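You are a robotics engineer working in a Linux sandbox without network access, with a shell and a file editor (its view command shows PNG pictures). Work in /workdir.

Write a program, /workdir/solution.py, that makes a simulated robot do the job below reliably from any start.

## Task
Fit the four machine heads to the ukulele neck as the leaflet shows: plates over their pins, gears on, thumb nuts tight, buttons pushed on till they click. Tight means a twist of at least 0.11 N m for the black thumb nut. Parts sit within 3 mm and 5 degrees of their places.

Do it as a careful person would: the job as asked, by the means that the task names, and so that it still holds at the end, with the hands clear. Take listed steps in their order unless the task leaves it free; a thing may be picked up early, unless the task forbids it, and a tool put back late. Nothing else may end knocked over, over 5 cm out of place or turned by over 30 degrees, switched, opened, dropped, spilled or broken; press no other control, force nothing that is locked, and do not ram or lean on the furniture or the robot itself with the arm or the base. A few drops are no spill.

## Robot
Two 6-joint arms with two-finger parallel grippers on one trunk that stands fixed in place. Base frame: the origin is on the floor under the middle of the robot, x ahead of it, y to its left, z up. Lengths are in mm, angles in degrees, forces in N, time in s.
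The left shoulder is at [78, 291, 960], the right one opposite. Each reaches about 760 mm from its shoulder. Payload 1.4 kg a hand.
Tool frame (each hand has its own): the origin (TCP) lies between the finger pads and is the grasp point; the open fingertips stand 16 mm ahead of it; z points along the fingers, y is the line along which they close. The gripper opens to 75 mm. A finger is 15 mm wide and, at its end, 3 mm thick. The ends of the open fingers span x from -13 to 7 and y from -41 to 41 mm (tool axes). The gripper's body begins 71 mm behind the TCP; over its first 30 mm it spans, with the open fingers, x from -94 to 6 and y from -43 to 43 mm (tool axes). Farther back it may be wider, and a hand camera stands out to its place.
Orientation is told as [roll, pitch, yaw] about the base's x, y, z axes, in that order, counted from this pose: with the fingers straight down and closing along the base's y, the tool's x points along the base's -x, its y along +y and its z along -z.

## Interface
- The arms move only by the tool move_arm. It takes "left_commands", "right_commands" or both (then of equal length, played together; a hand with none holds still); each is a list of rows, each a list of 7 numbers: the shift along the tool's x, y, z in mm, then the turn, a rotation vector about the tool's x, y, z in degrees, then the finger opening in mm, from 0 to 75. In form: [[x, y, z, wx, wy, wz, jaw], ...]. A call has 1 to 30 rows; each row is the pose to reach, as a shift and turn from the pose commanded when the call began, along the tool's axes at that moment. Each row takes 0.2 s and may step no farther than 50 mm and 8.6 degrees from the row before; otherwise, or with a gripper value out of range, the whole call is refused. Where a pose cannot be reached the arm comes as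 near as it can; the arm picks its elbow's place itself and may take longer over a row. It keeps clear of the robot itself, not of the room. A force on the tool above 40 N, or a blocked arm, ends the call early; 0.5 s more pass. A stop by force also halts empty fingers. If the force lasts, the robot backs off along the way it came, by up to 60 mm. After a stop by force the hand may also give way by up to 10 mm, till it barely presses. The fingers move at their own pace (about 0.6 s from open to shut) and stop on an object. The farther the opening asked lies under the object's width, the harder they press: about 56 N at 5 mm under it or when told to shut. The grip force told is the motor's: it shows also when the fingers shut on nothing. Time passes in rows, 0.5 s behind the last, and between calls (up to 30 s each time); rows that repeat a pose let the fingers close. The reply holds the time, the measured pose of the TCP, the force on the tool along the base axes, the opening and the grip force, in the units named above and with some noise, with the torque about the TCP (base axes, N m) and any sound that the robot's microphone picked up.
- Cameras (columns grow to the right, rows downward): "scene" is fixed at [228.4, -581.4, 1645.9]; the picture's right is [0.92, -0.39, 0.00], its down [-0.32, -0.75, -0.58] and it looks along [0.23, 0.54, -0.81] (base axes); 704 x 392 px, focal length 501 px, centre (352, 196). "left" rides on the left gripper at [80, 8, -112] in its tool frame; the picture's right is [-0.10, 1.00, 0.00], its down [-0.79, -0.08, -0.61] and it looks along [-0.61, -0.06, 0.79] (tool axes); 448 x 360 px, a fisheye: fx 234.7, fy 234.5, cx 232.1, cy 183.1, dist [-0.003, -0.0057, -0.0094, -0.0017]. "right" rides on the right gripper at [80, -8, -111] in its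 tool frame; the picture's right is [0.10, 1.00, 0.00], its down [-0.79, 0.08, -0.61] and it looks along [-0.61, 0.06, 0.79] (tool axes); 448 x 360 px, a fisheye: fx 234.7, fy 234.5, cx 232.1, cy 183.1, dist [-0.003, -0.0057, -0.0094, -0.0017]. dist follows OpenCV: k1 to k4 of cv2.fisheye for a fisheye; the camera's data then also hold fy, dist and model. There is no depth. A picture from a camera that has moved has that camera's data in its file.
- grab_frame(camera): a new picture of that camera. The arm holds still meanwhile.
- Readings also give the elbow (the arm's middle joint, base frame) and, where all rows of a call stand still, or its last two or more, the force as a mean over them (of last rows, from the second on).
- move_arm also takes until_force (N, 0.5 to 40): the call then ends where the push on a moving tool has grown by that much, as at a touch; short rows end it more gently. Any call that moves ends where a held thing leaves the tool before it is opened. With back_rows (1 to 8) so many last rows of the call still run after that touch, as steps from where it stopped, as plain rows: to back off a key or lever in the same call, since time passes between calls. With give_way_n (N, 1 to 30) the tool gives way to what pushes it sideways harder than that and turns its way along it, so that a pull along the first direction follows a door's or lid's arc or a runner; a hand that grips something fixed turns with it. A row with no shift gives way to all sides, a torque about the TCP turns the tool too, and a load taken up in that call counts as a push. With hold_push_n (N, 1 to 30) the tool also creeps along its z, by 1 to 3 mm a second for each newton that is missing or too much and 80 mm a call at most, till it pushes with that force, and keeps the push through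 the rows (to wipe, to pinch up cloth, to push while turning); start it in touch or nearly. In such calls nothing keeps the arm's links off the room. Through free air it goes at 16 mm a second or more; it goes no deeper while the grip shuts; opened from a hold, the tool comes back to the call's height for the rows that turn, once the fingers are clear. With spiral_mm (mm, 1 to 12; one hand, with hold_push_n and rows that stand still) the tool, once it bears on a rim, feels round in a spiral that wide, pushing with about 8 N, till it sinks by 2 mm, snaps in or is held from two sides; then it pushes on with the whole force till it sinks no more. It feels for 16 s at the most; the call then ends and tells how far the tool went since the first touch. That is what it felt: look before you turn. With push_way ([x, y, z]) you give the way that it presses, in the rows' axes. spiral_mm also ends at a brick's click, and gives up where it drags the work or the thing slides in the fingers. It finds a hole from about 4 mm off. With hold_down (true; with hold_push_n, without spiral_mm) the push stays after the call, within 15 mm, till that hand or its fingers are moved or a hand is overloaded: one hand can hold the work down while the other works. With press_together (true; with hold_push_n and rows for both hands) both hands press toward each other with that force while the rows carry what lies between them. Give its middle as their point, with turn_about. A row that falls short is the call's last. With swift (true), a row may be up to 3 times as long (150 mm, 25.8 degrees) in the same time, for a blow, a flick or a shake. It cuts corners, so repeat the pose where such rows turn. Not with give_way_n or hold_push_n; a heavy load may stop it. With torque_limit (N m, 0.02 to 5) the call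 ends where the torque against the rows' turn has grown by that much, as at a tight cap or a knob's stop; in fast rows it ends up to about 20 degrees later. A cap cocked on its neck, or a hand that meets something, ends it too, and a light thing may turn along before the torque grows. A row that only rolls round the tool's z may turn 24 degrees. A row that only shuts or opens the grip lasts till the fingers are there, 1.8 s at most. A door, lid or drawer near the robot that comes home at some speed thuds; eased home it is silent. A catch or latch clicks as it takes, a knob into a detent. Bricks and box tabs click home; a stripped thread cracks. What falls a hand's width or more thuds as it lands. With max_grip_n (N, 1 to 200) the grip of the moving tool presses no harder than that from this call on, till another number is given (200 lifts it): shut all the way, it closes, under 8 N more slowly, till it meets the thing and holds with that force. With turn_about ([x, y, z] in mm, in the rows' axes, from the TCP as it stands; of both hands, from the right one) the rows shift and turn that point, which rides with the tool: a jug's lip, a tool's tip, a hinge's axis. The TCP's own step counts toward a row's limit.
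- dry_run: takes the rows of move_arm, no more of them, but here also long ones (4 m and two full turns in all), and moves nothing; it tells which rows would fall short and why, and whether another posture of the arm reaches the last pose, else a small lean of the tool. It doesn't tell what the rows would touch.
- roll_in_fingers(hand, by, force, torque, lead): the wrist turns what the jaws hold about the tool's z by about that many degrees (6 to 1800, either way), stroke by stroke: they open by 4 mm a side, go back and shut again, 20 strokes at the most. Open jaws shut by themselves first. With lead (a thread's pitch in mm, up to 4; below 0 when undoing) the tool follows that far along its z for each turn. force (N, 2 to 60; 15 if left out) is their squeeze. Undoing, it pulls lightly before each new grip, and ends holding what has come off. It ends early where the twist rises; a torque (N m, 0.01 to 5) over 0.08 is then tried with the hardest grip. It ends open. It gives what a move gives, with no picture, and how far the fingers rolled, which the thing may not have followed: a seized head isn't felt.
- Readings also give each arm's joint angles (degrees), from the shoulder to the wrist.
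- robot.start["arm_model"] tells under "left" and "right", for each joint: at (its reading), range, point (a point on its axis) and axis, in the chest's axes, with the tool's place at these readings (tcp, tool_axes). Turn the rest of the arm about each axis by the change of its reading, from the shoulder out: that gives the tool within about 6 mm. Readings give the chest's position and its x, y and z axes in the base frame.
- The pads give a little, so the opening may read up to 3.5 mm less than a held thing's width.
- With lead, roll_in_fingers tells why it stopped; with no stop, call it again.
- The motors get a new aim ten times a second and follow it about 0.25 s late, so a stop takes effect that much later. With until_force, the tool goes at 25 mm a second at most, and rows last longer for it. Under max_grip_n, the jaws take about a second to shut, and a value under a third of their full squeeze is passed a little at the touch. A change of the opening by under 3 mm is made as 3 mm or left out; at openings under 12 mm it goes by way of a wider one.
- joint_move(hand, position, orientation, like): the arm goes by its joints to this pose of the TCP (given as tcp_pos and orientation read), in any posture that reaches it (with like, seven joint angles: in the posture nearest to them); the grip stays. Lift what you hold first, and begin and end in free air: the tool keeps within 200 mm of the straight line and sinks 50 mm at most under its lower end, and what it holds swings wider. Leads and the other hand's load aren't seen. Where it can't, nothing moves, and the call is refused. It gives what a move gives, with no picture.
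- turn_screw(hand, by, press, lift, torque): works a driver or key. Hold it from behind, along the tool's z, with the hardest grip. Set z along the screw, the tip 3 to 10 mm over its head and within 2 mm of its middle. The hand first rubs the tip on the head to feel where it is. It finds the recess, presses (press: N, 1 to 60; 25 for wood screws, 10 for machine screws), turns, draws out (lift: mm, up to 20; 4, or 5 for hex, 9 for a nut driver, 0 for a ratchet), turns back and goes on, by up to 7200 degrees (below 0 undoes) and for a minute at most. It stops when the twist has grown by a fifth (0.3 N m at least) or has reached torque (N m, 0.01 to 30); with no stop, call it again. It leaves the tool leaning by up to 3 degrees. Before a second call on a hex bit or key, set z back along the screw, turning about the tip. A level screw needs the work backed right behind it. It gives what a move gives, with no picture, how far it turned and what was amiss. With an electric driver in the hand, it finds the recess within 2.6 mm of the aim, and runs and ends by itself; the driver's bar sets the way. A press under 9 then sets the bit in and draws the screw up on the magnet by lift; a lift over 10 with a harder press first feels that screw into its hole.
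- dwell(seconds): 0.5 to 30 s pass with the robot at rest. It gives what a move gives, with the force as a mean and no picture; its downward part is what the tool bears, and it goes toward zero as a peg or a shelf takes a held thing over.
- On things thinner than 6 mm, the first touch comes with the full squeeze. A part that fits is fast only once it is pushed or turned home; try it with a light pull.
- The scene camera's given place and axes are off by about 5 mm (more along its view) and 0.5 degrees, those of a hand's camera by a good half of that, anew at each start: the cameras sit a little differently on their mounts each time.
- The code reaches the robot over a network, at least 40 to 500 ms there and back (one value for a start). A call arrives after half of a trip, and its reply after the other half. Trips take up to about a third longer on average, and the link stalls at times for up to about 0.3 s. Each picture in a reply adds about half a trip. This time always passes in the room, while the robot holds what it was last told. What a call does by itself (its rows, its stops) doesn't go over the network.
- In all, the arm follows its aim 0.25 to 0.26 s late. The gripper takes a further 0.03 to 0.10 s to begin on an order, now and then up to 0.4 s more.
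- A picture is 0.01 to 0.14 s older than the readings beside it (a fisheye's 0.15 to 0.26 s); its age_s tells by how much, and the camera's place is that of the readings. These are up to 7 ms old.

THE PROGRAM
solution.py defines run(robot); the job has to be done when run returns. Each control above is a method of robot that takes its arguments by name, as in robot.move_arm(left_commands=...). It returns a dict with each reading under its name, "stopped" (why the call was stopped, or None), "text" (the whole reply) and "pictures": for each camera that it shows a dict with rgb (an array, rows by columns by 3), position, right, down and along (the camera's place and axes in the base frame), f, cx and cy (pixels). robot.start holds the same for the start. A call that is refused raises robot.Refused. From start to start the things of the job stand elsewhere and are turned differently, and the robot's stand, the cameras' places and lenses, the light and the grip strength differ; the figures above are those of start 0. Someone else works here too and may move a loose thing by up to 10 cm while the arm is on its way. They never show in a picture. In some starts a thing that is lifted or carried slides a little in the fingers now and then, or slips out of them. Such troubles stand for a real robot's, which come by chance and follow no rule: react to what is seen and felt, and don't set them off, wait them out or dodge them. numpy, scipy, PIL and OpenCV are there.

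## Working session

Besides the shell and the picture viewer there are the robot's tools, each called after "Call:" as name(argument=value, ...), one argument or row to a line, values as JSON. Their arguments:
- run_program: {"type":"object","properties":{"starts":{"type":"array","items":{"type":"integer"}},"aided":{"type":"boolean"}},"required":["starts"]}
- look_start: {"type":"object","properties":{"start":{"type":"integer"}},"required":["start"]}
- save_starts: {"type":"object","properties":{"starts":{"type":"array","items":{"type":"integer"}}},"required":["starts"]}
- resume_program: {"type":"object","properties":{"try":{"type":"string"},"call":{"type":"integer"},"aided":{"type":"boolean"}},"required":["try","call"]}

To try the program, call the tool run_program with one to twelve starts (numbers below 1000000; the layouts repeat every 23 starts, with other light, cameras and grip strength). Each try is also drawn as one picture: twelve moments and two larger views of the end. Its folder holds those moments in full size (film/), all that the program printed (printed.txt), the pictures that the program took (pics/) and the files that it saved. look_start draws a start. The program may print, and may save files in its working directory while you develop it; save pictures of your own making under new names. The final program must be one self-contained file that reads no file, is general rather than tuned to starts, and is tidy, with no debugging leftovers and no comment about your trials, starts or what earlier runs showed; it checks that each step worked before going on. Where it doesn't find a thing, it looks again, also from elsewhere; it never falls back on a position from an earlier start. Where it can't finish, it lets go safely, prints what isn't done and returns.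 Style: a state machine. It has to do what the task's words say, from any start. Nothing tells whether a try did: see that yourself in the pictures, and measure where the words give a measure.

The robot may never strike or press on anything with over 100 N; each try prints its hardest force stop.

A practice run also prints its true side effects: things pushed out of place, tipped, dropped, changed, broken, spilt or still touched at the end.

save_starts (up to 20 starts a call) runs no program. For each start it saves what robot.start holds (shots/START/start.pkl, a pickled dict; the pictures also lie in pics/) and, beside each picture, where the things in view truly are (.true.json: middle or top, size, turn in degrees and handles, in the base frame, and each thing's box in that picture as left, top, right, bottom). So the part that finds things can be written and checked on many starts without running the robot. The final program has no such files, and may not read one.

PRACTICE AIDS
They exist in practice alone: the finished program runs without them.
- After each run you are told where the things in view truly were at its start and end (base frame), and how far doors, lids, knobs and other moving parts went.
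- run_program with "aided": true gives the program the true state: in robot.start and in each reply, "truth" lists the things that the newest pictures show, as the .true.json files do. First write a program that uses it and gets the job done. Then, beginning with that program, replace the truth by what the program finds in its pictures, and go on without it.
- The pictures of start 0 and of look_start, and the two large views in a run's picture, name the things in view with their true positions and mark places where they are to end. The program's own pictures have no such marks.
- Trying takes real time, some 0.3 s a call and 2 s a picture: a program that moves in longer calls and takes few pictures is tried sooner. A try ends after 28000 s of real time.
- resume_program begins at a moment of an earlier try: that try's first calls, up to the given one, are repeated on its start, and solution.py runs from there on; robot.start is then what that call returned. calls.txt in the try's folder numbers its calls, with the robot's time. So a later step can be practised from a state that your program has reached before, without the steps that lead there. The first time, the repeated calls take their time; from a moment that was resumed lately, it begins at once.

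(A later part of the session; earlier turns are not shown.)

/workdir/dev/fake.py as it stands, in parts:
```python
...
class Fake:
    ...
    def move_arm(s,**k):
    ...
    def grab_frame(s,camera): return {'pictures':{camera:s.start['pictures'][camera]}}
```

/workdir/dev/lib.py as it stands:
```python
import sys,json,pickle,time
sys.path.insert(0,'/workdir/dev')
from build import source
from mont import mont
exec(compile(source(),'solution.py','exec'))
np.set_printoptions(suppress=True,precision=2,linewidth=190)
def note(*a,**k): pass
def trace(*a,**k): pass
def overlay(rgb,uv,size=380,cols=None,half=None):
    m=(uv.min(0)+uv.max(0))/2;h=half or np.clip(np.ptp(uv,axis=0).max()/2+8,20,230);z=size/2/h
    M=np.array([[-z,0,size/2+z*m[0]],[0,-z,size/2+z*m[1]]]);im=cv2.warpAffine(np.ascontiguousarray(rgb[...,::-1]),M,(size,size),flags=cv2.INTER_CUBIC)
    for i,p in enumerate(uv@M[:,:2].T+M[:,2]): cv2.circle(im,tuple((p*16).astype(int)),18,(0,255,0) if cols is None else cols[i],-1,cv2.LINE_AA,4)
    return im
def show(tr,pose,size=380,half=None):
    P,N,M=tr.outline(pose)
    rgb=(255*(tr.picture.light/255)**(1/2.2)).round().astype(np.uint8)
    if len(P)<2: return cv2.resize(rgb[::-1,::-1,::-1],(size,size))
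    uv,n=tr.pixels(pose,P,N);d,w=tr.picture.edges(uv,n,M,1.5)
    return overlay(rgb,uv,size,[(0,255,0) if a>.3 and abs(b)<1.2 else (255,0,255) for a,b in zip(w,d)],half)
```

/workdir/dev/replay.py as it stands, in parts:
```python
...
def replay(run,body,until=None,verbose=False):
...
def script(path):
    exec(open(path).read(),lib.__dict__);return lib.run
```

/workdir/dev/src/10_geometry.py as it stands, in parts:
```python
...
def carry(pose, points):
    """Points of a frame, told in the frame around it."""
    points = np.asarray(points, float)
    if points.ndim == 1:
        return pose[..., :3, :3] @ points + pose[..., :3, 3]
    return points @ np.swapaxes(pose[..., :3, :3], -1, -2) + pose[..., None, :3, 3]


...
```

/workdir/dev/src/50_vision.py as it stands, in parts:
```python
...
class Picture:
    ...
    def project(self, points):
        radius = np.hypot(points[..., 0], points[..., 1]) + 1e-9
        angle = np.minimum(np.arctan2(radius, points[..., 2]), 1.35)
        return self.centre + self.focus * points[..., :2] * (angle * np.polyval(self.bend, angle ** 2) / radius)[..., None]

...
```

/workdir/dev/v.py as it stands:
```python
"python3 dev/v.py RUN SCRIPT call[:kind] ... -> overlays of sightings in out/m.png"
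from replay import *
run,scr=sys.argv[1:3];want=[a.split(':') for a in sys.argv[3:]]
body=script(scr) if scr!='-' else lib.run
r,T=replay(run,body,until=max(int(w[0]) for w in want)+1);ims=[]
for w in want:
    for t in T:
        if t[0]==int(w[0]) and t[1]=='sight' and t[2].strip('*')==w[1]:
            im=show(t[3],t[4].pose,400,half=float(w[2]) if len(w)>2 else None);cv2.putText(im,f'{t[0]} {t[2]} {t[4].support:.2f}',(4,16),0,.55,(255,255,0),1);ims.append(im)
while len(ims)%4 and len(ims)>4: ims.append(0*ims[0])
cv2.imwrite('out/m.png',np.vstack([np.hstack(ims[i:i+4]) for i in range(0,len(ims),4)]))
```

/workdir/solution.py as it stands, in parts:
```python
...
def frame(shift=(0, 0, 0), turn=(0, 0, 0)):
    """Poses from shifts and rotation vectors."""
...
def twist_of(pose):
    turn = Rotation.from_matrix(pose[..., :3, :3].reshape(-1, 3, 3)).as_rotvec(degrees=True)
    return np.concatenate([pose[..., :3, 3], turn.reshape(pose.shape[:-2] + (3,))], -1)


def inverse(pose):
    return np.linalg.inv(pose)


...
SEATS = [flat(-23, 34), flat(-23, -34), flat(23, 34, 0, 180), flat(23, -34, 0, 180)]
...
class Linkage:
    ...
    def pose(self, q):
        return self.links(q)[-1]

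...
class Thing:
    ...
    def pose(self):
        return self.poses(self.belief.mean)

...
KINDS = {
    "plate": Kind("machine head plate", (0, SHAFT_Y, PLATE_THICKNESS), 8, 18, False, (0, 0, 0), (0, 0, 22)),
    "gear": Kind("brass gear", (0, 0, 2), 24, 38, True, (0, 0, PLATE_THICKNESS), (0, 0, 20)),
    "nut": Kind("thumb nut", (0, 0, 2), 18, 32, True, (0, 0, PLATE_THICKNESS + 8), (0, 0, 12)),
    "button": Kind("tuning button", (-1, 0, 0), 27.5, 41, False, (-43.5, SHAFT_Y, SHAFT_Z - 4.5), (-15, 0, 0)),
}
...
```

```bash
cd /workdir/runs/019*; awk '/PLAN/{f=1} f' notes.txt | grep -v "see .* ok\|touch\|pick off\|\] gap\|line up True" | cut -c1-190
```

```text
[55 t=162] PLAN plate 0 [ 319.82 -340.75  740.24] right 0.0 10.0 True 4.8 [425.07  -7.5  783.89] -0.65
[70 t=227] lower 13 0 [-1.09 -0.12 11.15 -0.17  0.06 -0.04] [-0.4 -0.9  0.5]
[72 t=232] lower 0 4 [ 0.67 -1.25 -0.19  0.04 -0.15 -0.3 ] [-0.1 -0.5  3. ]
[75 t=237] AFTER plate True [ 0.   -0.29 -0.06  0.16  0.13 -0.22]
[75 t=237] PLAN plate 2 [363.9  -51.2  743.04] left 180.0 -10.0 False 19.64 [451.26 116.91 736.89] -135.0
[89 t=288] set down at 1.39 [ 0.8 -0.1  3.2]
[91 t=293] PLAN plate 2 [459.67 126.58 742.72] left 180.0 10.0 True 5.2 [470.79  -9.49 786.3 ] 179.04
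[104 t=327] lower 13 0 [ 0.45  0.39 10.35 -0.06 -0.04  0.05] [-1.7  2.1 -0.4]
[106 t=332] lower 0 4 [-0.37 -0.83  0.04 -0.16  0.14  0.16] [ 1.  -0.6  4.2]
[109 t=338] AFTER plate True [-0.28 -0.18  0.16  0.22 -0.61  0.43]
[109 t=338] PLAN gear 0 [ 251.27 -148.95  740.87] left 255.0 10.0 True 4.6 [423.68  -7.94 788.66] 44.24
[123 t=376] lower 11 0 [ 0.   -0.48 11.43  0.02  0.03  0.01] [-1.   1.2 -0.6]
[124 t=380] lower 5 3 [ 0.14  0.04  8.51  0.24 -0.03  0.04] [-0.8  0.2  3.1]
[127 t=389] SEEK [-2.13 -0.94  0.98 -0.19  0.74 -0.28]
[128 t=393] lower 5 3 [-1.93 -1.01  0.61 -0.17  0.51 -0.01] [-0.4  0.   0.5]
[131 t=398] AFTER gear True [-0.37  0.27 -0.2  -0.11 -0.01  0.  ]
[131 t=398] PLAN gear 2 [316.91 178.66 740.67] left 30.0 15.0 True 5.45 [470.25  -8.6  788.41] -45.74
[144 t=434] lower 11 0 [-1.    0.13  9.77  0.01  0.25 -0.16] [-0.1  0.7 -1.4]
[145 t=439] lower 5 3 [ 0.7  -0.35  8.59 -0.1  -0.22 -0.27] [-0.2 -0.3  4. ]
[148 t=447] SEEK [-0.09 -0.33  5.86  0.04  0.05 -0.18]
[149 t=451] lower 5 3 [ 0.02 -0.38  5.71  0.12  0.   -0.16] [-0.3  0.3  3.2]
[152 t=457] AFTER gear True [ 0.17 -0.7   0.1   0.19 -0.02 -0.  ]
[152 t=457] PLAN nut 0 [389.9  143.41 742.79] left 0.0 10.0 True 4.6 [424.1   -8.02 797.48] -60.73
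[165 t=493] lower 6.2 3 [-0.47 -1.48  6.13 -0.11  0.08  0.01] [ 0.9 -1.   4. ]
[168 t=498] AFTER nut True [-0.54 -0.47 -0.28  0.06 -0.07  0.  ]
[168 t=498] ARC left 10.0 [  40 -128]
[170 t=504] HEIGHT [-0.65 -0.48  4.99  0.07 -0.1  -0.  ]
[173 t=515] HEIGHT [-0.45 -0.44  6.1   0.06  0.02 -0.  ]
[176 t=527] STROKE 0 gap 16.3 12.0 [-1.   0.5 -0.1] read [-0.01, -0.04, 0.02] lag7 0.31 []
[179 t=534] HEIGHT [-0.28 -0.43  6.34  0.04  0.06  0.  ]
[182 t=544] STROKE 1 gap 16.8 12.9 [-1.7  2.5 -0.1] read [-0.01, -0.07, 0.02] lag7 0.47 []
[187 t=561] STROKE 2 gap 17.2 14.4 [ 1.4 -0.8  1.8] read [-0.04, -0.02, 0.06] lag7 0.74 []
[192 t=578] STROKE 3 gap 16.3 11.9 [ 1.7 -2.   1.4] read [0.04, -0.01, 0.04] lag7 0.48 []
[197 t=594] STROKE 4 gap 17.0 13.2 [ 1.2 -0.2  0.2] read [-0.01, -0.02, 0.08] lag7 0.42 []
[202 t=611] STROKE 5 gap 17.2 14.3 [-2.1  0.7 -0.6] read [-0.05, -0.05, 0.05] lag7 0.44 []
[205 t=618] HEIGHT [-0.16 -0.42  4.65 -0.03  0.03  0.  ]
[208 t=628] STROKE 6 gap 16.3 10.1 [ 0.5 -1.2  0.4] read [0.02, -0.03, 0.04] lag7 0.48 []
[213 t=645] STROKE 7 gap 17.0 13.3 [ 0.7 -0.4  1. ] read [-0.05, -0.06, 0.01] lag7 0.59 []
[218 t=661] STROKE 8 gap 16.3 9.5 [-3.4  1.3  1. ] read [-0.02, -0.07, 0.04] lag7 0.44 []
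[223 t=678] STROKE 9 gap 16.8 12.9 [-1.4 -0.3 -0.9] read [0.02, 0.0, 0.06] lag7 0.39 []
[228 t=695] STROKE 10 gap 17.3 11.5 [-1.1  1.3  1.5] read [0.02, -0.05, 0.04] lag7 0.53 []
[231 t=701] HEIGHT [-0.09 -0.43  1.13 -0.03  0.06 -0.  ]
[234 t=712] STROKE 11 gap 16.2 11.2 [ 0.1 -1.3  2.7] read [-0.01, 0.01, 0.06] lag7 0.44 []
[239 t=729] STROKE 12 gap 16.8 14.9 [-0.6  0.5  2.9] read [0.02, 0.08, 0.03] lag7 0.54 []
[244 t=746] STROKE 13 gap 16.3 13.9 [-1.3  0.7  1.5] read [-0.03, 0.02, 0.15] lag7 1.28 []
[247 t=752] HEIGHT [-0.07 -0.41 -0.01 -0.02  0.06  0.  ]
[250 t=763] STROKE 14 gap 16.7 10.6 [-0.4 -1.4  2.3] read [0.01, -0.01, 0.12] lag7 0.74 []
[253 t=770] HEIGHT [-0.07 -0.41 -0.71  0.06  0.09  0.  ]
[256 t=780] TORQUE 0.1 0.95 [-0.11, -0.05, 0.09] turned 0.42 []
[257 t=784] TORQUE 0.2 0.9 [0.15, 0.15, 0.1] turned 0.12 []
[258 t=788] TORQUE 0.3 0.95 [0.03, -0.01, 0.08] turned -0.77 []
[262 t=796] HEIGHT [-0.07 -0.38 -0.85  0.1   0.04 -0.  ]
[262 t=796] PLAN nut 2 [322.8   99.12 741.87] right 0.0 10.0 True 4.96 [470.03  -8.59 796.64] 59.4
[278 t=843] lower 6.2 3 [-0.01 -0.06  4.58  0.17  0.04 -0.01] [-0.9 -1.1  1.1]
[281 t=848] AFTER nut True [ 0.23  0.1   0.01 -0.11  0.02 -0.  ]
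[281 t=848] ARC right 10.0 [120 -48]
[284 t=857] HEIGHT [ 0.59  0.07  5.65 -0.08  0.06 -0.  ]
[287 t=868] HEIGHT [ 0.6   0.11  5.47 -0.13 -0.    0.  ]
[290 t=880] STROKE 0 gap 17.0 14.9 [1.5 1.3 2.7] read [-0.06, 0.03, 0.03] lag7 0.59 []
[293 t=886] HEIGHT [ 0.57  0.16  5.   -0.13  0.07  0.  ]
[296 t=897] STROKE 1 gap 16.3 13.0 [-2.4 -1.8  0. ] read [0.07, -0.04, 0.05] lag7 0.28 []
[301 t=914] STROKE 2 gap 17.0 13.6 [2.7 3.  2. ] read [-0.03, 0.06, 0.03] lag7 0.73 []
[306 t=930] STROKE 3 gap 17.2 14.5 [-1.4 -2.  -0.2] read [0.08, 0.06, 0.04] lag7 0.73 []
[311 t=947] STROKE 4 gap 16.3 11.2 [-2.9 -2.2  0.5] read [0.08, 0.0, 0.07] lag7 0.66 []
[316 t=964] STROKE 5 gap 17.0 13.5 [-0.2 -1.1  0.2] read [0.03, 0.06, 0.06] lag7 0.61 []
[319 t=971] HEIGHT [ 0.54  0.19  2.6  -0.11  0.06  0.  ]
[322 t=981] STROKE 6 gap 17.2 13.6 [1.4 0.1 3.1] read [0.01, 0.01, 0.03] lag7 0.48 []
[327 t=998] STROKE 7 gap 16.3 12.5 [3.  1.9 2. ] read [-0.03, 0.07, 0.04] lag7 0.63 []
[332 t=1014] STROKE 8 gap 17.0 13.0 [-1.8 -1.3  2.3] read [0.06, 0.01, 0.03] lag7 0.44 []
[337 t=1031] STROKE 9 gap 17.2 14.1 [-4.5 -1.7  0.2] read [0.12, -0.13, -0.01] lag7 0.59 []
[342 t=1048] STROKE 10 gap 16.3 11.4 [-2.1 -1.6  1.1] read [0.02, 0.0, 0.0] lag7 0.8 []
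[345 t=1054] HEIGHT [ 0.51  0.22  0.46 -0.08  0.08  0.  ]
[348 t=1065] STROKE 11 gap 16.8 13.3 [-2.1 -2.9  0.3] read [0.05, -0.06, 0.01] lag7 0.33 []
[353 t=1082] STROKE 12 gap 17.2 13.4 [3.  1.4 1.7] read [-0.02, 0.06, 0.04] lag7 0.6 []
[358 t=1098] STROKE 13 gap 16.5 12.5 [2.3 1.1 2.3] read [0.02, -0.09, 0.13] lag7 0.97 []
[361 t=1105] HEIGHT [ 0.48  0.28 -0.25 -0.11  0.07 -0.  ]
[364 t=1116] STROKE 14 gap 16.5 10.5 [ 0.2 -1.2  1.2] read [-0.01, 0.0, 0.1] lag7 0.91 []
[369 t=1132] STROKE 15 gap 16.3 10.6 [ 0.5 -0.7  1.6] read [-0.05, -0.01, 0.17] lag7 1.15 []
[372 t=1139] HEIGHT [ 0.46  0.32 -0.71 -0.09  0.01 -0.  ]
[375 t=1149] TORQUE 0.1 0.65 [0.02, 0.07, 0.06] turned 0.01 []
[376 t=1153] TORQUE 0.2 0.76 [0.02, -0.01, 0.09] turned -0.48 []
[377 t=1157] TORQUE 0.3 0.86 [0.03, -0.07, 0.08] turned -1.46 []
[378 t=1161] TORQUE 0.2 0.71 [-0.02, 0.09, 0.05] turned -1.97 []
[379 t=1164] TORQUE 0.4 0.9 [0.01, -0.02, 0.06] turned -3.53 []
[380 t=1168] TORQUE 0.5 1.0 [0.01, -0.07, 0.12] turned -5.6 []
[381 t=1172] TORQUE 0.6 1.34 [-0.02, -0.08, 0.15] turned -7.87 []
[382 t=1176] TORQUE 0.7 1.54 [-0.08, -0.11, 0.13] turned -10.53 []
[383 t=1180] TORQUE 0.8 1.64 [-0.04, -0.1, 0.17] turned -13.7 []
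[384 t=1184] TORQUE 1.0 1.89 [-0.08, -0.13, 0.27] turned -17.84 []
[388 t=1193] HEIGHT [ 0.46  0.31 -0.43 -0.11  0.   -0.  ]
[388 t=1193] PLAN button 0 [266.36 140.09 740.9 ] left 0.0 10.0 True 4.6 [380.59 -24.49 788.18] -0.56
[392 t=1206]   see neck NO sup 0.62 n 37 sur 0.4 [-0.07  0.57 -0.58  0.06  0.08  0.05]
[392 t=1206] button yaw -85.36 39.82 1.0
[392 t=1206] PLAN button 0 [265.38 141.97 740.9 ] left 0.0 -5.0 True 9.27 [380.59 -24.49 788.18] -0.56
[395 t=1216]   see neck NO sup 1.00 n 35 sur 0.5 [-0.3   0.5  -0.75  0.05  0.11  0.05]
[395 t=1216] button yaw 39.82 40.07 1.0
[397 t=1219]   see neck NO sup 0.95 n 22 sur 0.6 [-0.71 -0.2  -0.55  0.04  0.08 -0.07]
[403 t=1236]   see plate NO sup 1.00 n 11 sur 0.2 [-0.01 -0.03  0.03 -0.    0.    0.04]
[403 t=1236] SHAFT [ 0.82 -2.8   0.08  0.13  0.18  2.17] off [-15.23   3.62  13.1   -1.13 -13.79  -2.72]
[405 t=1242] SHAFT [ 1.42 -2.52  0.15  0.24  0.23  2.07] off [ -7.43 -24.46  -4.09  -8.    -3.69   0.72]
[407 t=1254] IN [ -9.62 -24.41  -5.19  -8.12  -3.02   1.03] [-1.4 -2.8 10.7]
[409 t=1265] SEEK [-10.28 -23.98  -5.96  -7.89  -2.88   0.89] [-0.6 -4.2  9.7]
[410 t=1265] SHAFT [ 1.49 -2.37  0.18  0.28  0.25  1.99] off [-11.45 -24.85  -5.44  -8.23  -2.84   0.9 ]
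[414 t=1288] IN [-13.15 -24.18  -6.53  -8.    -2.53   0.83] [-1.9 -3.5  9.7]
[416 t=1298] SEEK [-13.94 -23.52  -7.12  -7.79  -2.42   0.89] [-2.8 -3.4 10.2]
[417 t=1298]   see plate NO sup 1.00 n 11 sur 1.6 [ 0.21  0.3   0.11  0.06  0.03 -0.16]
[417 t=1298] SHAFT [ 1.48 -2.41  0.18  0.28  0.25  2.01] off [-14.68 -24.42  -6.24  -8.3   -2.12   0.93]
[421 t=1321] IN [-15.71 -23.43  -7.41  -7.73  -2.35   0.77] [-1.7 -4.5 11.1]
[423 t=1332] SEEK [-15.78 -23.41  -7.06  -7.82  -2.13   0.82] [-0.2 -4.8 10.4]
[424 t=1332]   see plate NO sup 0.56 n 9 sur 0.8 [ 0.19 -0.01  0.12  0.02 -0.   -0.08]
[424 t=1332] SHAFT [ 1.48 -2.41  0.19  0.28  0.25  2.01] off [-16.85 -24.22  -6.51  -8.12  -1.95   0.68]
[428 t=1355] IN [-17.56 -23.63  -7.63  -7.57  -1.96   0.61] [-3.3 -1.9  9.7]
[430 t=1366] SEEK [-17.74 -23.64  -7.81  -7.46  -1.97   0.8 ] [-2.1 -3.8  9.6]
[431 t=1366]   see plate NO sup 0.78 n 9 sur 1.3 [ 0.1   0.28  0.08  0.05  0.04 -0.16]
[431 t=1366] SHAFT [ 1.48 -2.41  0.19  0.28  0.25  2.01] off [-18.16 -24.57  -6.85  -7.77  -2.01   0.66]
[435 t=1390] IN [-17.91 -24.55  -7.22  -8.03  -2.22   0.41] [-2.1 -4.6 10.1]
[437 t=1401] SEEK [-18.31 -24.3   -7.7   -7.69  -1.87   0.56] [-2.  -3.6 10.8]
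[438 t=1401]   see plate NO sup 0.62 n 8 sur 1.2 [ 0.21  0.16  0.12  0.05  0.03 -0.16]
[438 t=1401] SHAFT [ 1.48 -2.41  0.19  0.28  0.25  2.01] off [-18.87 -24.87  -7.05  -7.85  -1.96   0.57]
[442 t=1424] IN [-19.53 -24.16  -7.57  -7.68  -1.77   0.63] [-3.  -3.9  8.9]
[444 t=1435] SEEK [-18.85 -24.25  -7.77  -7.96  -1.97   0.52] [-2.5 -4.2 10.3]
[445 t=1435] SHAFT [ 1.47 -2.42  0.19  0.28  0.25  2.01] off [-19.39 -25.09  -7.25  -8.12  -1.91   0.6 ]
[449 t=1459] IN [-19.75 -24.91  -7.97  -7.73  -1.83   0.6 ] [-2.3 -4.9 10.2]
[451 t=1470] SEEK [-19.81 -24.69  -8.48  -7.92  -1.93   0.57] [-3.1 -4.5  9.9]
[452 t=1470] SHAFT [ 1.47 -2.42  0.19  0.28  0.25  2.01] off [-19.99 -25.09  -8.03  -8.04  -1.94   0.51]
[456 t=1494] IN [-20.61 -25.32  -8.23  -8.08  -1.82   0.39] [-1.9 -4.3 10.2]
[458 t=1506] SEEK [-20.25 -25.36  -8.34  -8.1   -1.97   0.62] [-4.1 -5.   9.2]
[459 t=1506] SHAFT [ 1.47 -2.42  0.19  0.28  0.25  2.01] off [-20.71 -25.6   -8.36  -8.13  -1.93   0.54]
[461 t=1517] PLAN button 2 [247.79  82.28 740.36] right 180.0 30.0 True 8.41 [514.07   7.98 787.63] 179.42
[465 t=1532] button yaw -39.82 -41.14 1.0
[474 t=1557]   see plate NO sup 0.31 n 32 sur 0.5 [ 0.03 -0.05  0.03  0.01  0.01  0.08]
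[474 t=1557] SHAFT [-0.87  0.75 -0.23  0.03 -0.68 -1.48] off [-8.35 -0.9   7.83  0.05 -1.9   4.11]
[476 t=1561] SHAFT [-0.94  0.88 -0.38 -0.   -0.94 -1.69] off [-11.66  -1.02   2.2   -0.55  -0.29   0.67]
[477 t=1566] IN [-3.46  1.14 -4.12  0.43 -1.2   0.36] [1.5 1.2 0.1]
[478 t=1568] PUSH 4 [-3.09 -0.07 -4.43 -0.22 -0.5   0.12] [ 1.  -0.6 -1.3] [] 25.8 None
[479 t=1573]    then [-3.07  0.41 -3.14 -0.11 -0.3  -0.14] []
[480 t=1573] SHAFT [-0.93  0.91 -0.37 -0.06 -1.08 -1.72] off [-4.46  2.48 -3.15 -0.19 -0.27 -0.21]
[481 t=1576] PUSH 8 [-4.15  2.48 -3.6   0.17 -0.65 -0.41] [-0.2 -2.5 -1.8] [] 25.8 None
[482 t=1581]    then [ 4.38 -0.21 -4.58  0.51 -1.61  0.74] []
[483 t=1584] PUSH 12 [ 5.74 -0.22 -4.69 -0.22 -0.75  0.36] [ 1.5  0.3 -1.8] ['snap'] 25.8 None
[484 t=1589]    then [ 5.77 -0.54 -4.57  0.05 -0.44  0.39] []
[485 t=1592] PUSH 16 [ 5.74 -0.65 -4.26  0.06 -0.34  0.5 ] [ 2.5  1.2 -2.6] [] 25.8 None
[486 t=1597]    then [ 5.75 -0.51 -4.65 -0.04 -0.22  0.56] []
[487 t=1597]   see plate NO sup 0.23 n 26 sur 0.6 [ 0.02 -0.06  0.02  0.    0.02  0.05]
[487 t=1597] SHAFT [-0.88  0.88 -0.28 -0.08 -1.09 -1.67] off [ 4.8   0.87 -4.85  0.17  0.01  0.38]
[488 t=1601] PUSH 20 [ 4.81  0.85 -4.35  0.18 -0.36  0.44] [ 4.6  1.2 -0.8] [] 25.8 None
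[489 t=1606]    then [ 4.98  0.77 -4.63  0.09 -0.35  0.5 ] []
[490 t=1610] PUSH 25 [ 5.45  0.49 -4.24  0.17 -0.25  0.46] [ 4.7  2.2 -0.6] [] 25.8 None
[491 t=1614]    then [ 5.6   0.49 -4.53  0.08 -0.35  0.73] []
[492 t=1617] PUSH 30 [ 6.32 -0.45 -5.55  1.25  0.22  1.19] [-1.2 -3.2  6.3] [] 25.8 stopped in row 10 (right hand): the arm was blocked; the commanded pose is now the measured one
[493 t=1621]    then [ 7.61 -0.42 -4.95 -0.11 -0.77  1.03] []
[494 t=1624] PUSH 35 [10.93 -0.53 -5.88  1.08 -0.16  1.82] [-2.4 -3.8  4.6] [] 25.8 stopped in row 9 (right hand): the arm was blocked; the commanded pose is now the measured one
[495 t=1628]    then [ 9.66 -0.88 -4.72 -0.09 -0.33  1.67] []
[496 t=1628]   see plate NO sup 0.29 n 24 sur 0.3 [-0.01  0.03  0.   -0.01  0.01 -0.03]
[496 t=1628] SHAFT [-0.84  0.92 -0.23 -0.13 -1.16 -1.64] off [ 6.89  1.28 -4.58  0.91 -1.23  3.04]
[497 t=1634] pull [ 5.17  4.35 -4.67  1.2  -2.01  1.9 ]
[501 t=1644] AFTER button True [-0.23  0.46  0.23  0.01  0.08 -0.27]
```

```bash
cd /workdir; python3 - <<'E'
import pickle,numpy as np
s,L=pickle.load(open('runs/019_start16/log.pkl','rb'))
for i in range(400,408):
    n,k,r=L[i]
    if n=='move_arm': print(i+1,len(k['left_commands']),r['left_joint angles'],r['left_tcp_pos'],r['left_orientation'],r['left_force'],r['stopped'],[x for x in r if ' ' in x and 'left_' not in x and 'right_' not in x and 'chest' not in x],np.round(k['left_commands'][-1],1))
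print([ (k,v) for k,v in L[482][2].items() if 'snap' in str(v) and k!='text'])
E
python3 dev/v.py 019 dev/x_all.py 403:button:110 405:button:110 410:button:110 474:button:90 476:button:90 480:button:90 487:button:90 501:button:90
```

```text
401 3 [24.9, 20.4, 0.0, 130.4, 33.3, 83.1, 65.9] [260.9, 141.1, 790.7] [1.0, 7.9, 41.4] [0.1, -1.2, -1.0] None ["left joints allow a turn about the tool's z of"] [  4.1   1.  -35.2  -0.    0.1  -0.1   0. ]
402 20 [40.6, 58.4, 0.0, 54.8, 71.9, 84.3, 41.8] [364.6, -20.7, 824.2] [-0.8, 7.6, 1.4] [0.0, -0.3, -0.4] None ["left joints allow a turn about the tool's z of"] [  33.3 -187.9  -29.8   -3.9   -0.2   39.4    0. ]
404 23 [38.0, 80.5, 0.0, 18.9, 89.9, 73.2, 40.8] [378.0, -44.2, 806.1] [-6.6, 18.0, 3.1] [0.1, -0.9, 10.5] None ["left joints allow a turn about the tool's z of"] [-17.9  -7.4  56.4   1.7  11.   -2.5   0. ]
406 30 [38.1, 80.5, 0.0, 19.6, 89.8, 73.2, 41.8] [375.7, -44.2, 803.7] [-5.9, 18.5, 4.2] [-1.4, -1.4, 11.1] None ["left joints allow a turn about the tool's z of"] [-4.1  7.1  9.9 -1.8 -0.  -1.4  0. ]
407 18 [38.0, 80.2, 0.0, 20.1, 89.5, 72.7, 40.8] [376.3, -44.2, 805.0] [-6.7, 18.6, 3.3] [-1.4, -2.8, 10.7] None ["left joints allow a turn about the tool's z of"] [-3.3  1.2 -9.4  0.8 -0.8  0.8  0. ]
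408 30 [38.1, 78.7, 0.0, 23.2, 87.7, 73.3, 42.0] [375.7, -44.5, 803.5] [-6.0, 18.3, 4.3] [-2.6, -2.1, 12.1] None ["left joints allow a turn about the tool's z of"] [ 0.4  1.8  8.9 -1.4  0.2 -1.1  0. ]
[('heard', 'snap')]
```

View /workdir/out/m.png

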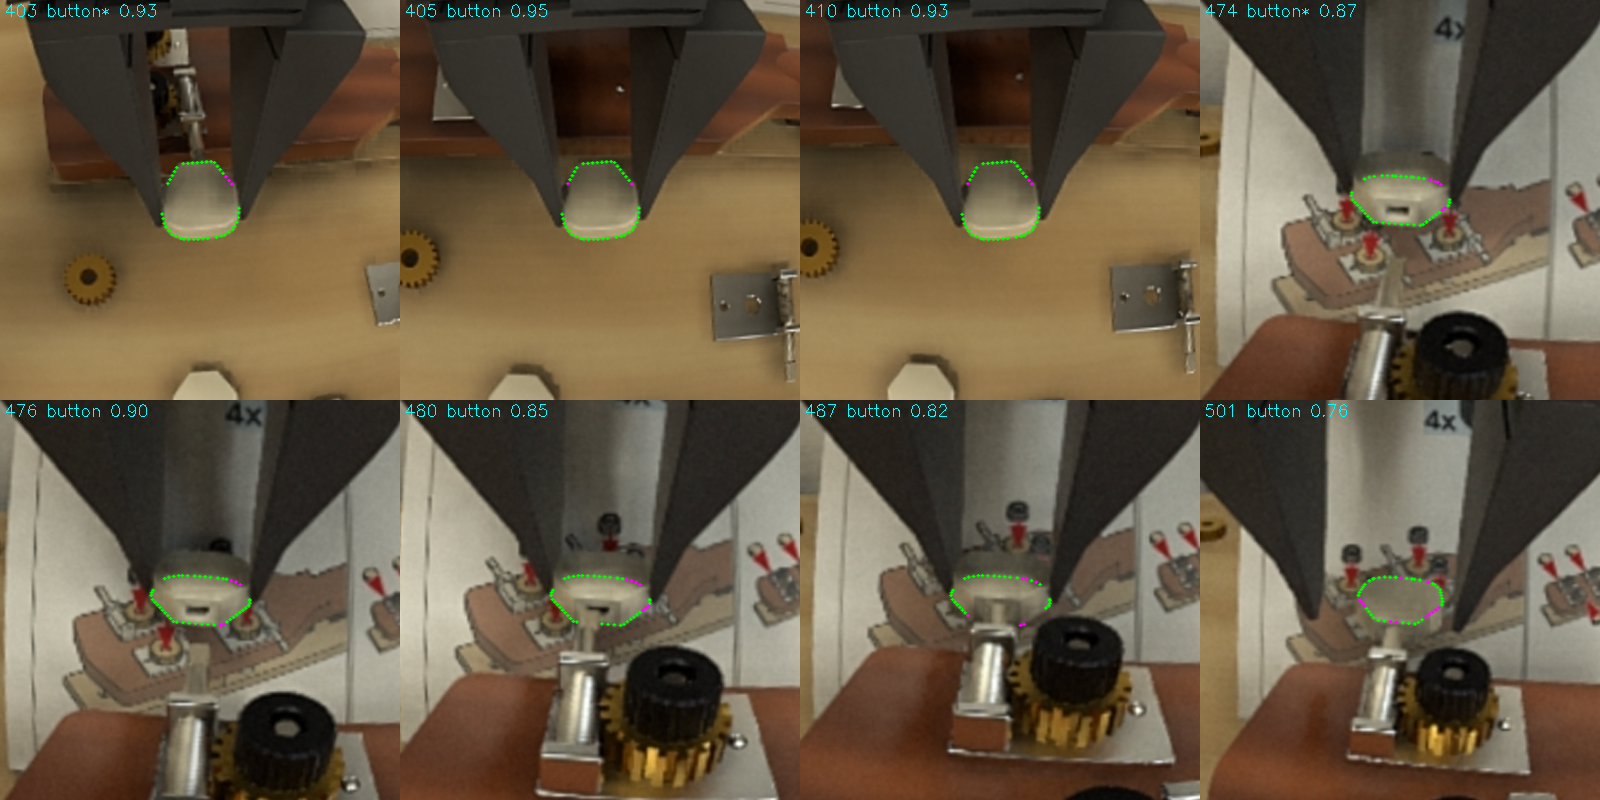

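```bash
cd /workdir; cat dev/geo.py | head -120; cat > dev/t5.py <<'E'
from replay import *
r,T=replay('019',script('dev/x_all.py'))
ims=[]
for t in T:
    if t[1]=='sight' and t[2].strip('*')=='button' and t[0] in (392,395,397,403,465,467,468,474,476,480,487,501):
        tr=t[3];rgb=(255*(tr.picture.light/255)**(1/2.2)).round().astype(np.uint8)
        c=tr.picture.project(carry(t[4].pose,(0,0,4.5)));h=36;z=400/2/h
        M=np.array([[-z,0,200+z*c[0]],[0,-z,200+z*c[1]]]);im=cv2.warpAffine(np.ascontiguousarray(rgb[...,::-1]),M,(400,400),flags=cv2.INTER_LANCZOS4)
        cv2.putText(im,str(t[0]),(4,16),0,.55,(255,255,0),1);ims.append(im)
while len(ims)%4: ims.append(0*ims[0])
cv2.imwrite('out/m.png',np.vstack([np.hstack(ims[i:i+4]) for i in range(0,len(ims),4)]))
E
python3 dev/t5.py
```

```text
from cal import *
from scipy.spatial import ConvexHull
GAM=[1]
def prism(xy,z0,z1):
    xy=np.array(xy,float);return np.vstack([np.c_[xy,np.full(len(xy),z)] for z in (z0,z1)])
def box(x0,x1,y0,y1,z0,z1): return prism([(x0,y0),(x1,y0),(x1,y1),(x0,y1)],z0,z1)
def lathe(prof,c=(0,0),n=24):
    a=np.arange(n)*2*np.pi/n
    return np.vstack([np.c_[c[0]+r*np.cos(a),c[1]+r*np.sin(a),np.full(n,z)] for r,z in prof])
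def rod(r,x0,x1,y,z): return lathe([(r,x0),(r,x1)],(y,z),16)[:,[2,0,1]]
def sym(h): return h+[(x,-y) for x,y in h[::-1] if y!=0]
def hits(eq,eye,P):
    d=(P-eye)@eq[:,:3].T;o=eq[:,:3]@eye+eq[:,3]
    with np.errstate(divide='ignore',invalid='ignore'): t=-o/d
    tin=np.where(d<0,t,-9).max(1);tout=np.where(d>0,t,9).min(1)
    return np.where(tin<tout,tin,np.inf)
def outline(solids,eye,step):
    "solids: list of (verts, material, is_hole)"
    out=[]
    eqs=[ConvexHull(v).equations for v,m,h in solids]
    for k,(V,m,hole) in enumerate(solids):
        if hole:
            n=len(V)//2;I=np.r_[np.arange(n,2*n)];J=np.roll(I,-1)
        else:
            h=ConvexHull(V);fr=h.equations@np.r_[eye,1]>0
            a,b=np.nonzero(fr[:,None]&~fr[h.neighbors]);I=h.simplices[a,(b+1)%3];J=h.simplices[a,(b+2)%3]
        L=np.linalg.norm(V[J]-V[I],axis=1);cum=np.r_[0,np.cumsum(L)]
        s=np.arange(step/2,cum[-1],step if cum[-1]>60 else step/1.5);e=np.searchsorted(cum,s)-1;f=(s-cum[e])/L[e]
        i,j=I[e],J[e];P=V[i]+(V[j]-V[i])*f[:,None]
        N=np.cross(V[j]-V[i],P-eye);N/=np.linalg.norm(N,axis=1)[:,None];N*=np.sign(((P-V.mean(0))*N).sum(1))[:,None]
        if hole:N=-N
        ok=np.ones(len(P),bool)
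        if hole: ok&=((eye-P)[:,:2]*N[:,:2]).sum(1)<0.25*(eye[2]-P[:,2])
        for k2,(V2,m2,h2) in enumerate(solids):
            if k2==k or h2 or (hole and k2==0):continue
            for off in (0.05,1.2):
                t=hits(eqs[k2],eye,P+N*off);ok&=~((t<1)|((t<np.inf)&(m2==m)))
        out+=[(k,a_,b_,f_,*n_) for a_,b_,f_,n_ in zip(i[ok],j[ok],f[ok],N[ok])]
    return np.array(out)
def points(solids,S):
    off=np.r_[0,np.cumsum([len(s[0]) for s in solids])];V=np.vstack([s[0] for s in solids]);k=S[:,0].astype(int)
    a=V[off[k]+S[:,1].astype(int)];b=V[off[k]+S[:,2].astype(int)];return a+(b-a)*S[:,3:4]
def chroma(c):
    l=np.log(c+4);return l[...,0]-l[...,1],l[...,1]-l[...,2],l[...,1]
def search(img,uv,n,reach,mats):
    s=np.arange(-reach-3,reach+3.01,.5);t=n[:,::-1]*[1,-1]
    pr=0
    for k in (-1,0,1):
        g=(uv[:,None]+n[:,None]*s[None,:,None]+k*t[:,None]).astype(np.float32)
        pr=pr+cv2.remap(img,g[...,0],g[...,1],cv2.INTER_LINEAR)/3
    mag=np.linalg.norm(pr[:,7:-3]-pr[:,3:-7],axis=2);lin=mag;pr=255*(pr/255)**(1/GAM[0]);ci=pr[:,:-10];co=pr[:,10:];s=s[5:-5];cont=np.linalg.norm(pr[:,7:-3]-pr[:,3:-7],axis=2)
    ai,bi,li=chroma(ci);ao,bo,lo=chroma(co)
    ok=np.ones_like(mag)
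    for m in set(mats):
        r=mats==m
        w={'wood':np.clip((ai-ao-.08)/.15,0,1)*(ai>.38),'post':np.clip((ao-ai-.05)/.15,0,1),'steel':np.clip((bo-bi+abs(li-lo)*.3)/.15,0,1),'ivory':np.clip((bo-bi)/.12,0,1),'brass':np.clip((bi-bo)/.2,0,1),'black':np.clip((lo-li)/.4,0,1)}[m]
        ok[r]=w[r]
    pk=(mag[:,1:-1]>=mag[:,:-2])&(mag[:,1:-1]>mag[:,2:])
    sc=np.sqrt(cont[:,1:-1])*ok[:,1:-1]*pk*np.exp(-.5*(s[1:-1]/reach)**2)
    i=sc.argmax(1)+1;r=np.arange(len(i));a,b,c=mag[r,i-1],mag[r,i],mag[r,i+1]
    d=s[i]+.25*(a-c)/np.minimum(a-2*b+c,-1e-6)
    return d,(sc.max(1)>0)*ok[r,i]*np.clip(cont[r,i]/25,0,1)
def finger_mask(uv):
    u,v=uv.T
    return (u<4)|(u>444)|(v<4)|(v>235)|(np.hypot(u-232,v-183)>222)|((v>146)&(u<181)&(u>160-(v-150)*.9))|((v>154)&(u>274)&(u<296+(v-158)*.9))
def bundle(build,par,groups,free,show=None,sig=(.5,1.5),zfix=None,reaches=(9,6,4,3,2,2),step=2.5):
    "groups: list of (cams, pos, yaw)"
    names=[k for k in par if k in free];x=np.array([par[k] for k in names],float);x0=x.copy()
    G=np.array([[*g[1],g[2]] for g in groups],float);views=[(gi,c) for gi,g in enumerate(groups) for c in g[0]]
    Y=np.zeros((len(views),6));imgs=[255*(c.rgb.astype(np.float32)/255)**GAM[0] for _,c in views];bias=0
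    def tocam(P,g,y,c): return ((P@rot(y[:3]).T+y[3:])@rot([0,0,g[3]]).T+g[:3]-c.t)@c.R
    for reach in reaches:
        sol=build({**par,**dict(zip(names,x))});D=[]
        for (gi,c),y,img in zip(views,Y,imgs):
            eye=(rot([0,0,G[gi,3]]).T@(c.t-G[gi,:3])-y[3:])@rot(y[:3])
            S=outline(sol,eye,step);P=points(sol,S);uv=c.projc(tocam(P,G[gi],y,c))
            n=c.projc(tocam(P+S[:,4:7]*.1,G[gi],y,c))-uv;n/=np.linalg.norm(n,axis=1)[:,None]
            k=~finger_mask(uv);S,uv,n=S[k],uv[k],n[k]
            if not len(S): D.append((S,uv,n,np.zeros(0)));continue
            d,w=search(img,uv,n,reach,np.array([sol[int(i)][1] for i in S[:,0]]));k=w>.2
            D.append((S[k],(uv+n*d[:,None])[k],n[k],w[k]))
        for it in range(3):
            nx,ng=len(x),G.size;N=nx+ng+Y.size+1;H=np.zeros((N,N));g=np.zeros(N);allr=[]
            sol=build({**par,**dict(zip(names,x))});sols=[build({**par,**dict(zip(names,x+np.eye(nx)[i]*.01))}) for i in range(nx)]
            for vi,((gi,c),(S,U,n,w)) in enumerate(zip(views,D)):
                if not len(S):continue
                f=lambda P,gg,y:((c.projc(tocam(P,gg,y,c))-U)*n).sum(1)+bias
                P=points(sol,S);r=f(P,G[gi],Y[vi])
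                J=np.array([f(points(s,S),G[gi],Y[vi])-r for s in sols]+[f(P,G[gi]+e*.01,Y[vi])-r for e in np.eye(4)]+[f(P,G[gi],Y[vi]+e*.01)-r for e in np.eye(6)]+[r*0+.01]).T/.01
                W=w/(1+(r/(.2*reach))**2)/.5**2;idx=np.r_[:nx,nx+gi*4:nx+gi*4+4,nx+ng+vi*6:nx+ng+vi*6+6,N-1]
                H[np.ix_(idx,idx)]+=J.T@(J*W[:,None]);g[idx]+=J.T@(W*r);allr.append(r)
            pr=np.r_[np.full(nx,1/2.**2 if reach<7 else 100),np.full(ng,1e-4),np.tile([1/sig[0]**2]*3+[1/sig[1]**2]*3,len(Y)),1/.02**2]
            g+=pr*np.r_[x-x0,np.zeros(ng),Y.ravel(),bias];H+=np.diag(pr)
            d=-np.linalg.solve(H,g);x=x+d[:nx];G+=d[nx:nx+ng].reshape(G.shape);Y+=d[nx+ng:-1].reshape(Y.shape);bias+=d[-1]
        allr=np.concatenate(allr)
    sd=np.sqrt(np.diag(np.linalg.inv(H)))
    print(len(allr),'res',np.median(abs(allr)).round(3),'G',G,'Ystd',Y.std(0))
    print(' '.join(f'{k}={v:.2f}({s:.2f})' for k,v,s in zip(names,x,sd)))
    if show:
        ims=[]
        for vi in show:
            gi,c=views[vi];y=Y[vi];eye=(rot([0,0,G[gi,3]]).T@(c.t-G[gi,:3])-y[3:])@rot(y[:3])
            uv=c.projc(tocam(points(sol,outline(sol,eye,step)),G[gi],y,c));m=np.median(uv,0);h=np.clip(np.ptp(uv,axis=0).max()/2+6,20,90);z=190/h
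            M=np.array([[-z,0,190+z*m[0]],[0,-z,190+z*m[1]]]);im=cv2.warpAffine(c.rgb[...,::-1],M,(380,380),flags=cv2.INTER_CUBIC)
            for p in uv@M[:,:2].T+M[:,2]: cv2.circle(im,tuple((p*16).astype(int)),16,(0,255,0),-1,cv2.LINE_AA,4)
            ims.append(im)
        mont(ims,4,'out/m.png')
    return dict(zip(names,x)),G,Y
def cams(run,nm):
    return [l['cam'] for l in pickle.load(open(f'out/{run}.pkl','rb'))[1] if l['tag'][0]==nm and 'cam' in l]
```

View /workdir/out/m.png

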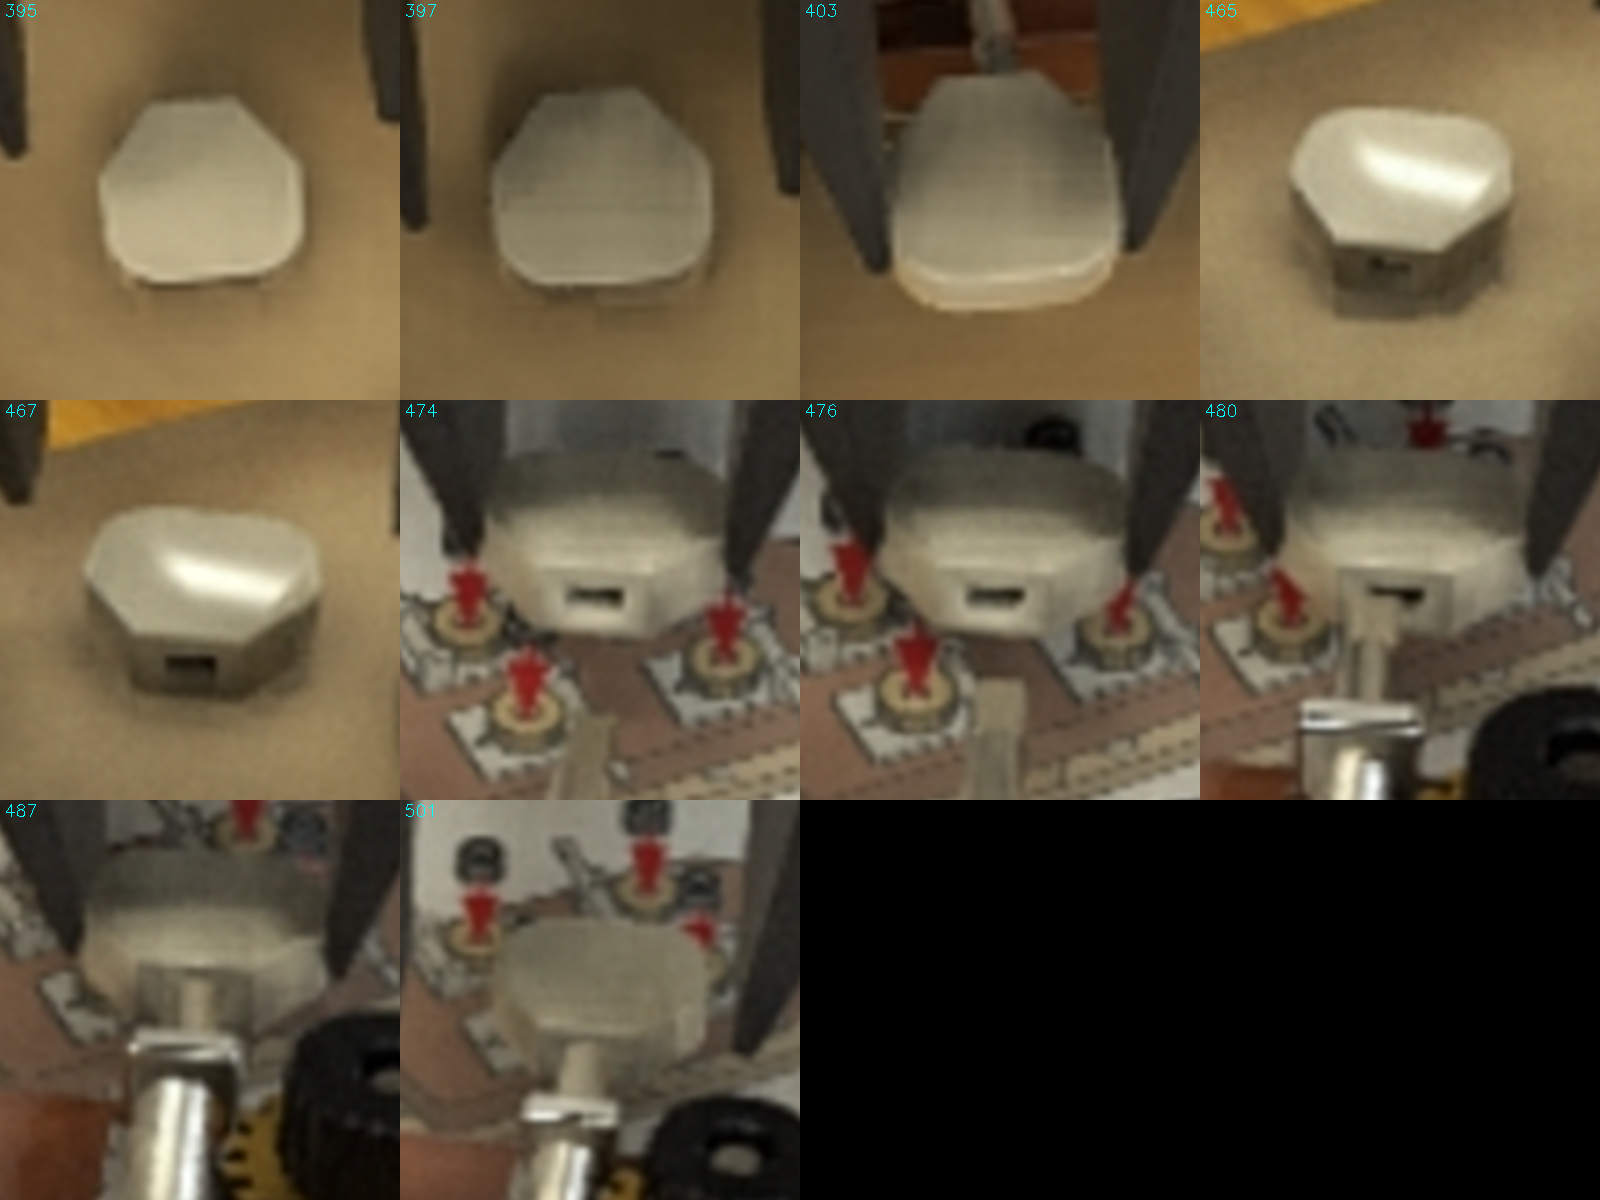

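```bash
cd /workdir; stat -c '%y %n' solution.py runs/019*/film.png runs/019*/log.pkl; ls runs/019*/pics | wc -l; cat > dev/t5.py <<'E'
from replay import *
body=script('dev/x_all.py')
pri={}
old=lib.take_over
def to(arm,part,turn):
    old(arm,part,turn);pri[part]=part.local.copy()
lib.take_over=to
def nt(*a):
    if a[0] in('IN','PUSH','   then','pull') and R[0].n>470:
        shop=R[0].shop;arm=shop.arms[1];p=arm.held
        print(R[0].n,a[0],twist_of(inverse(shop.neck.pose@SEATS[2]@frame(KINDS['button'].home))@arm.pose@pri[p]))
R=[]
def b(r):
    R.append(r);lib.note=nt;body(r)
replay('019',b)
E
python3 dev/t5.py
```

```text
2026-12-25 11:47:36.583118743 +0000 solution.py
1970-01-01 00:00:00.000000000 +0000 runs/019_start16/film.png
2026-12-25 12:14:44.043276507 +0000 runs/019_start16/log.pkl
206
477 IN [-9.44  2.38  0.48  1.28  0.63 -4.2 ]
478 PUSH [-9.03  1.25  0.24  0.64  1.32 -4.47]
479    then [-9.    1.74  1.55  0.74  1.52 -4.73]
481 PUSH [-10.21   3.86   0.99   1.23   1.3   -5.11]
482    then [-1.84  0.79  0.06  1.54  0.35 -3.94]
483 PUSH [-0.4   0.83  0.05  0.82  1.2  -4.35]
484    then [-0.35  0.48  0.2   1.09  1.51 -4.31]
485 PUSH [-0.39  0.37  0.52  1.09  1.62 -4.21]
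486    then [-0.35  0.51  0.14  0.99  1.74 -4.15]
488 PUSH [-1.3   1.86  0.39  1.11  1.5  -4.22]
489    then [-1.13  1.78  0.11  1.02  1.51 -4.16]
490 PUSH [-0.67  1.48  0.51  1.1   1.6  -4.2 ]
491    then [-0.52  1.46  0.22  1.    1.51 -3.93]
492 PUSH [ 0.24  0.35 -0.74  2.15  2.1  -3.43]
493    then [ 1.43  0.48 -0.21  0.81  1.09 -3.63]
494 PUSH [ 4.81  0.09 -1.02  1.97  1.72 -2.81]
495    then [ 3.5  -0.1   0.1   0.8   1.53 -3.  ]
497 pull [ 0.21  4.45  0.04  1.31  1.02 -4.18]
```

```bash
cd /workdir
cat > solution.py <<'E'
import time,os
def run(robot):
    t0=time.time();print('begin',t0%10000,os.cpu_count())
    for k in range(6):
        r=robot.move_arm(left_commands=[[0,0,-5*(i%2),0,0,0,75] for i in range(29)])
    print('move',time.time()-t0,r['t']);t0=time.time()
    for k in range(4): robot.grab_frame(camera='left')
    print('pics',time.time()-t0);print('end',time.time()%10000)
E
```

```text
(no output)
```

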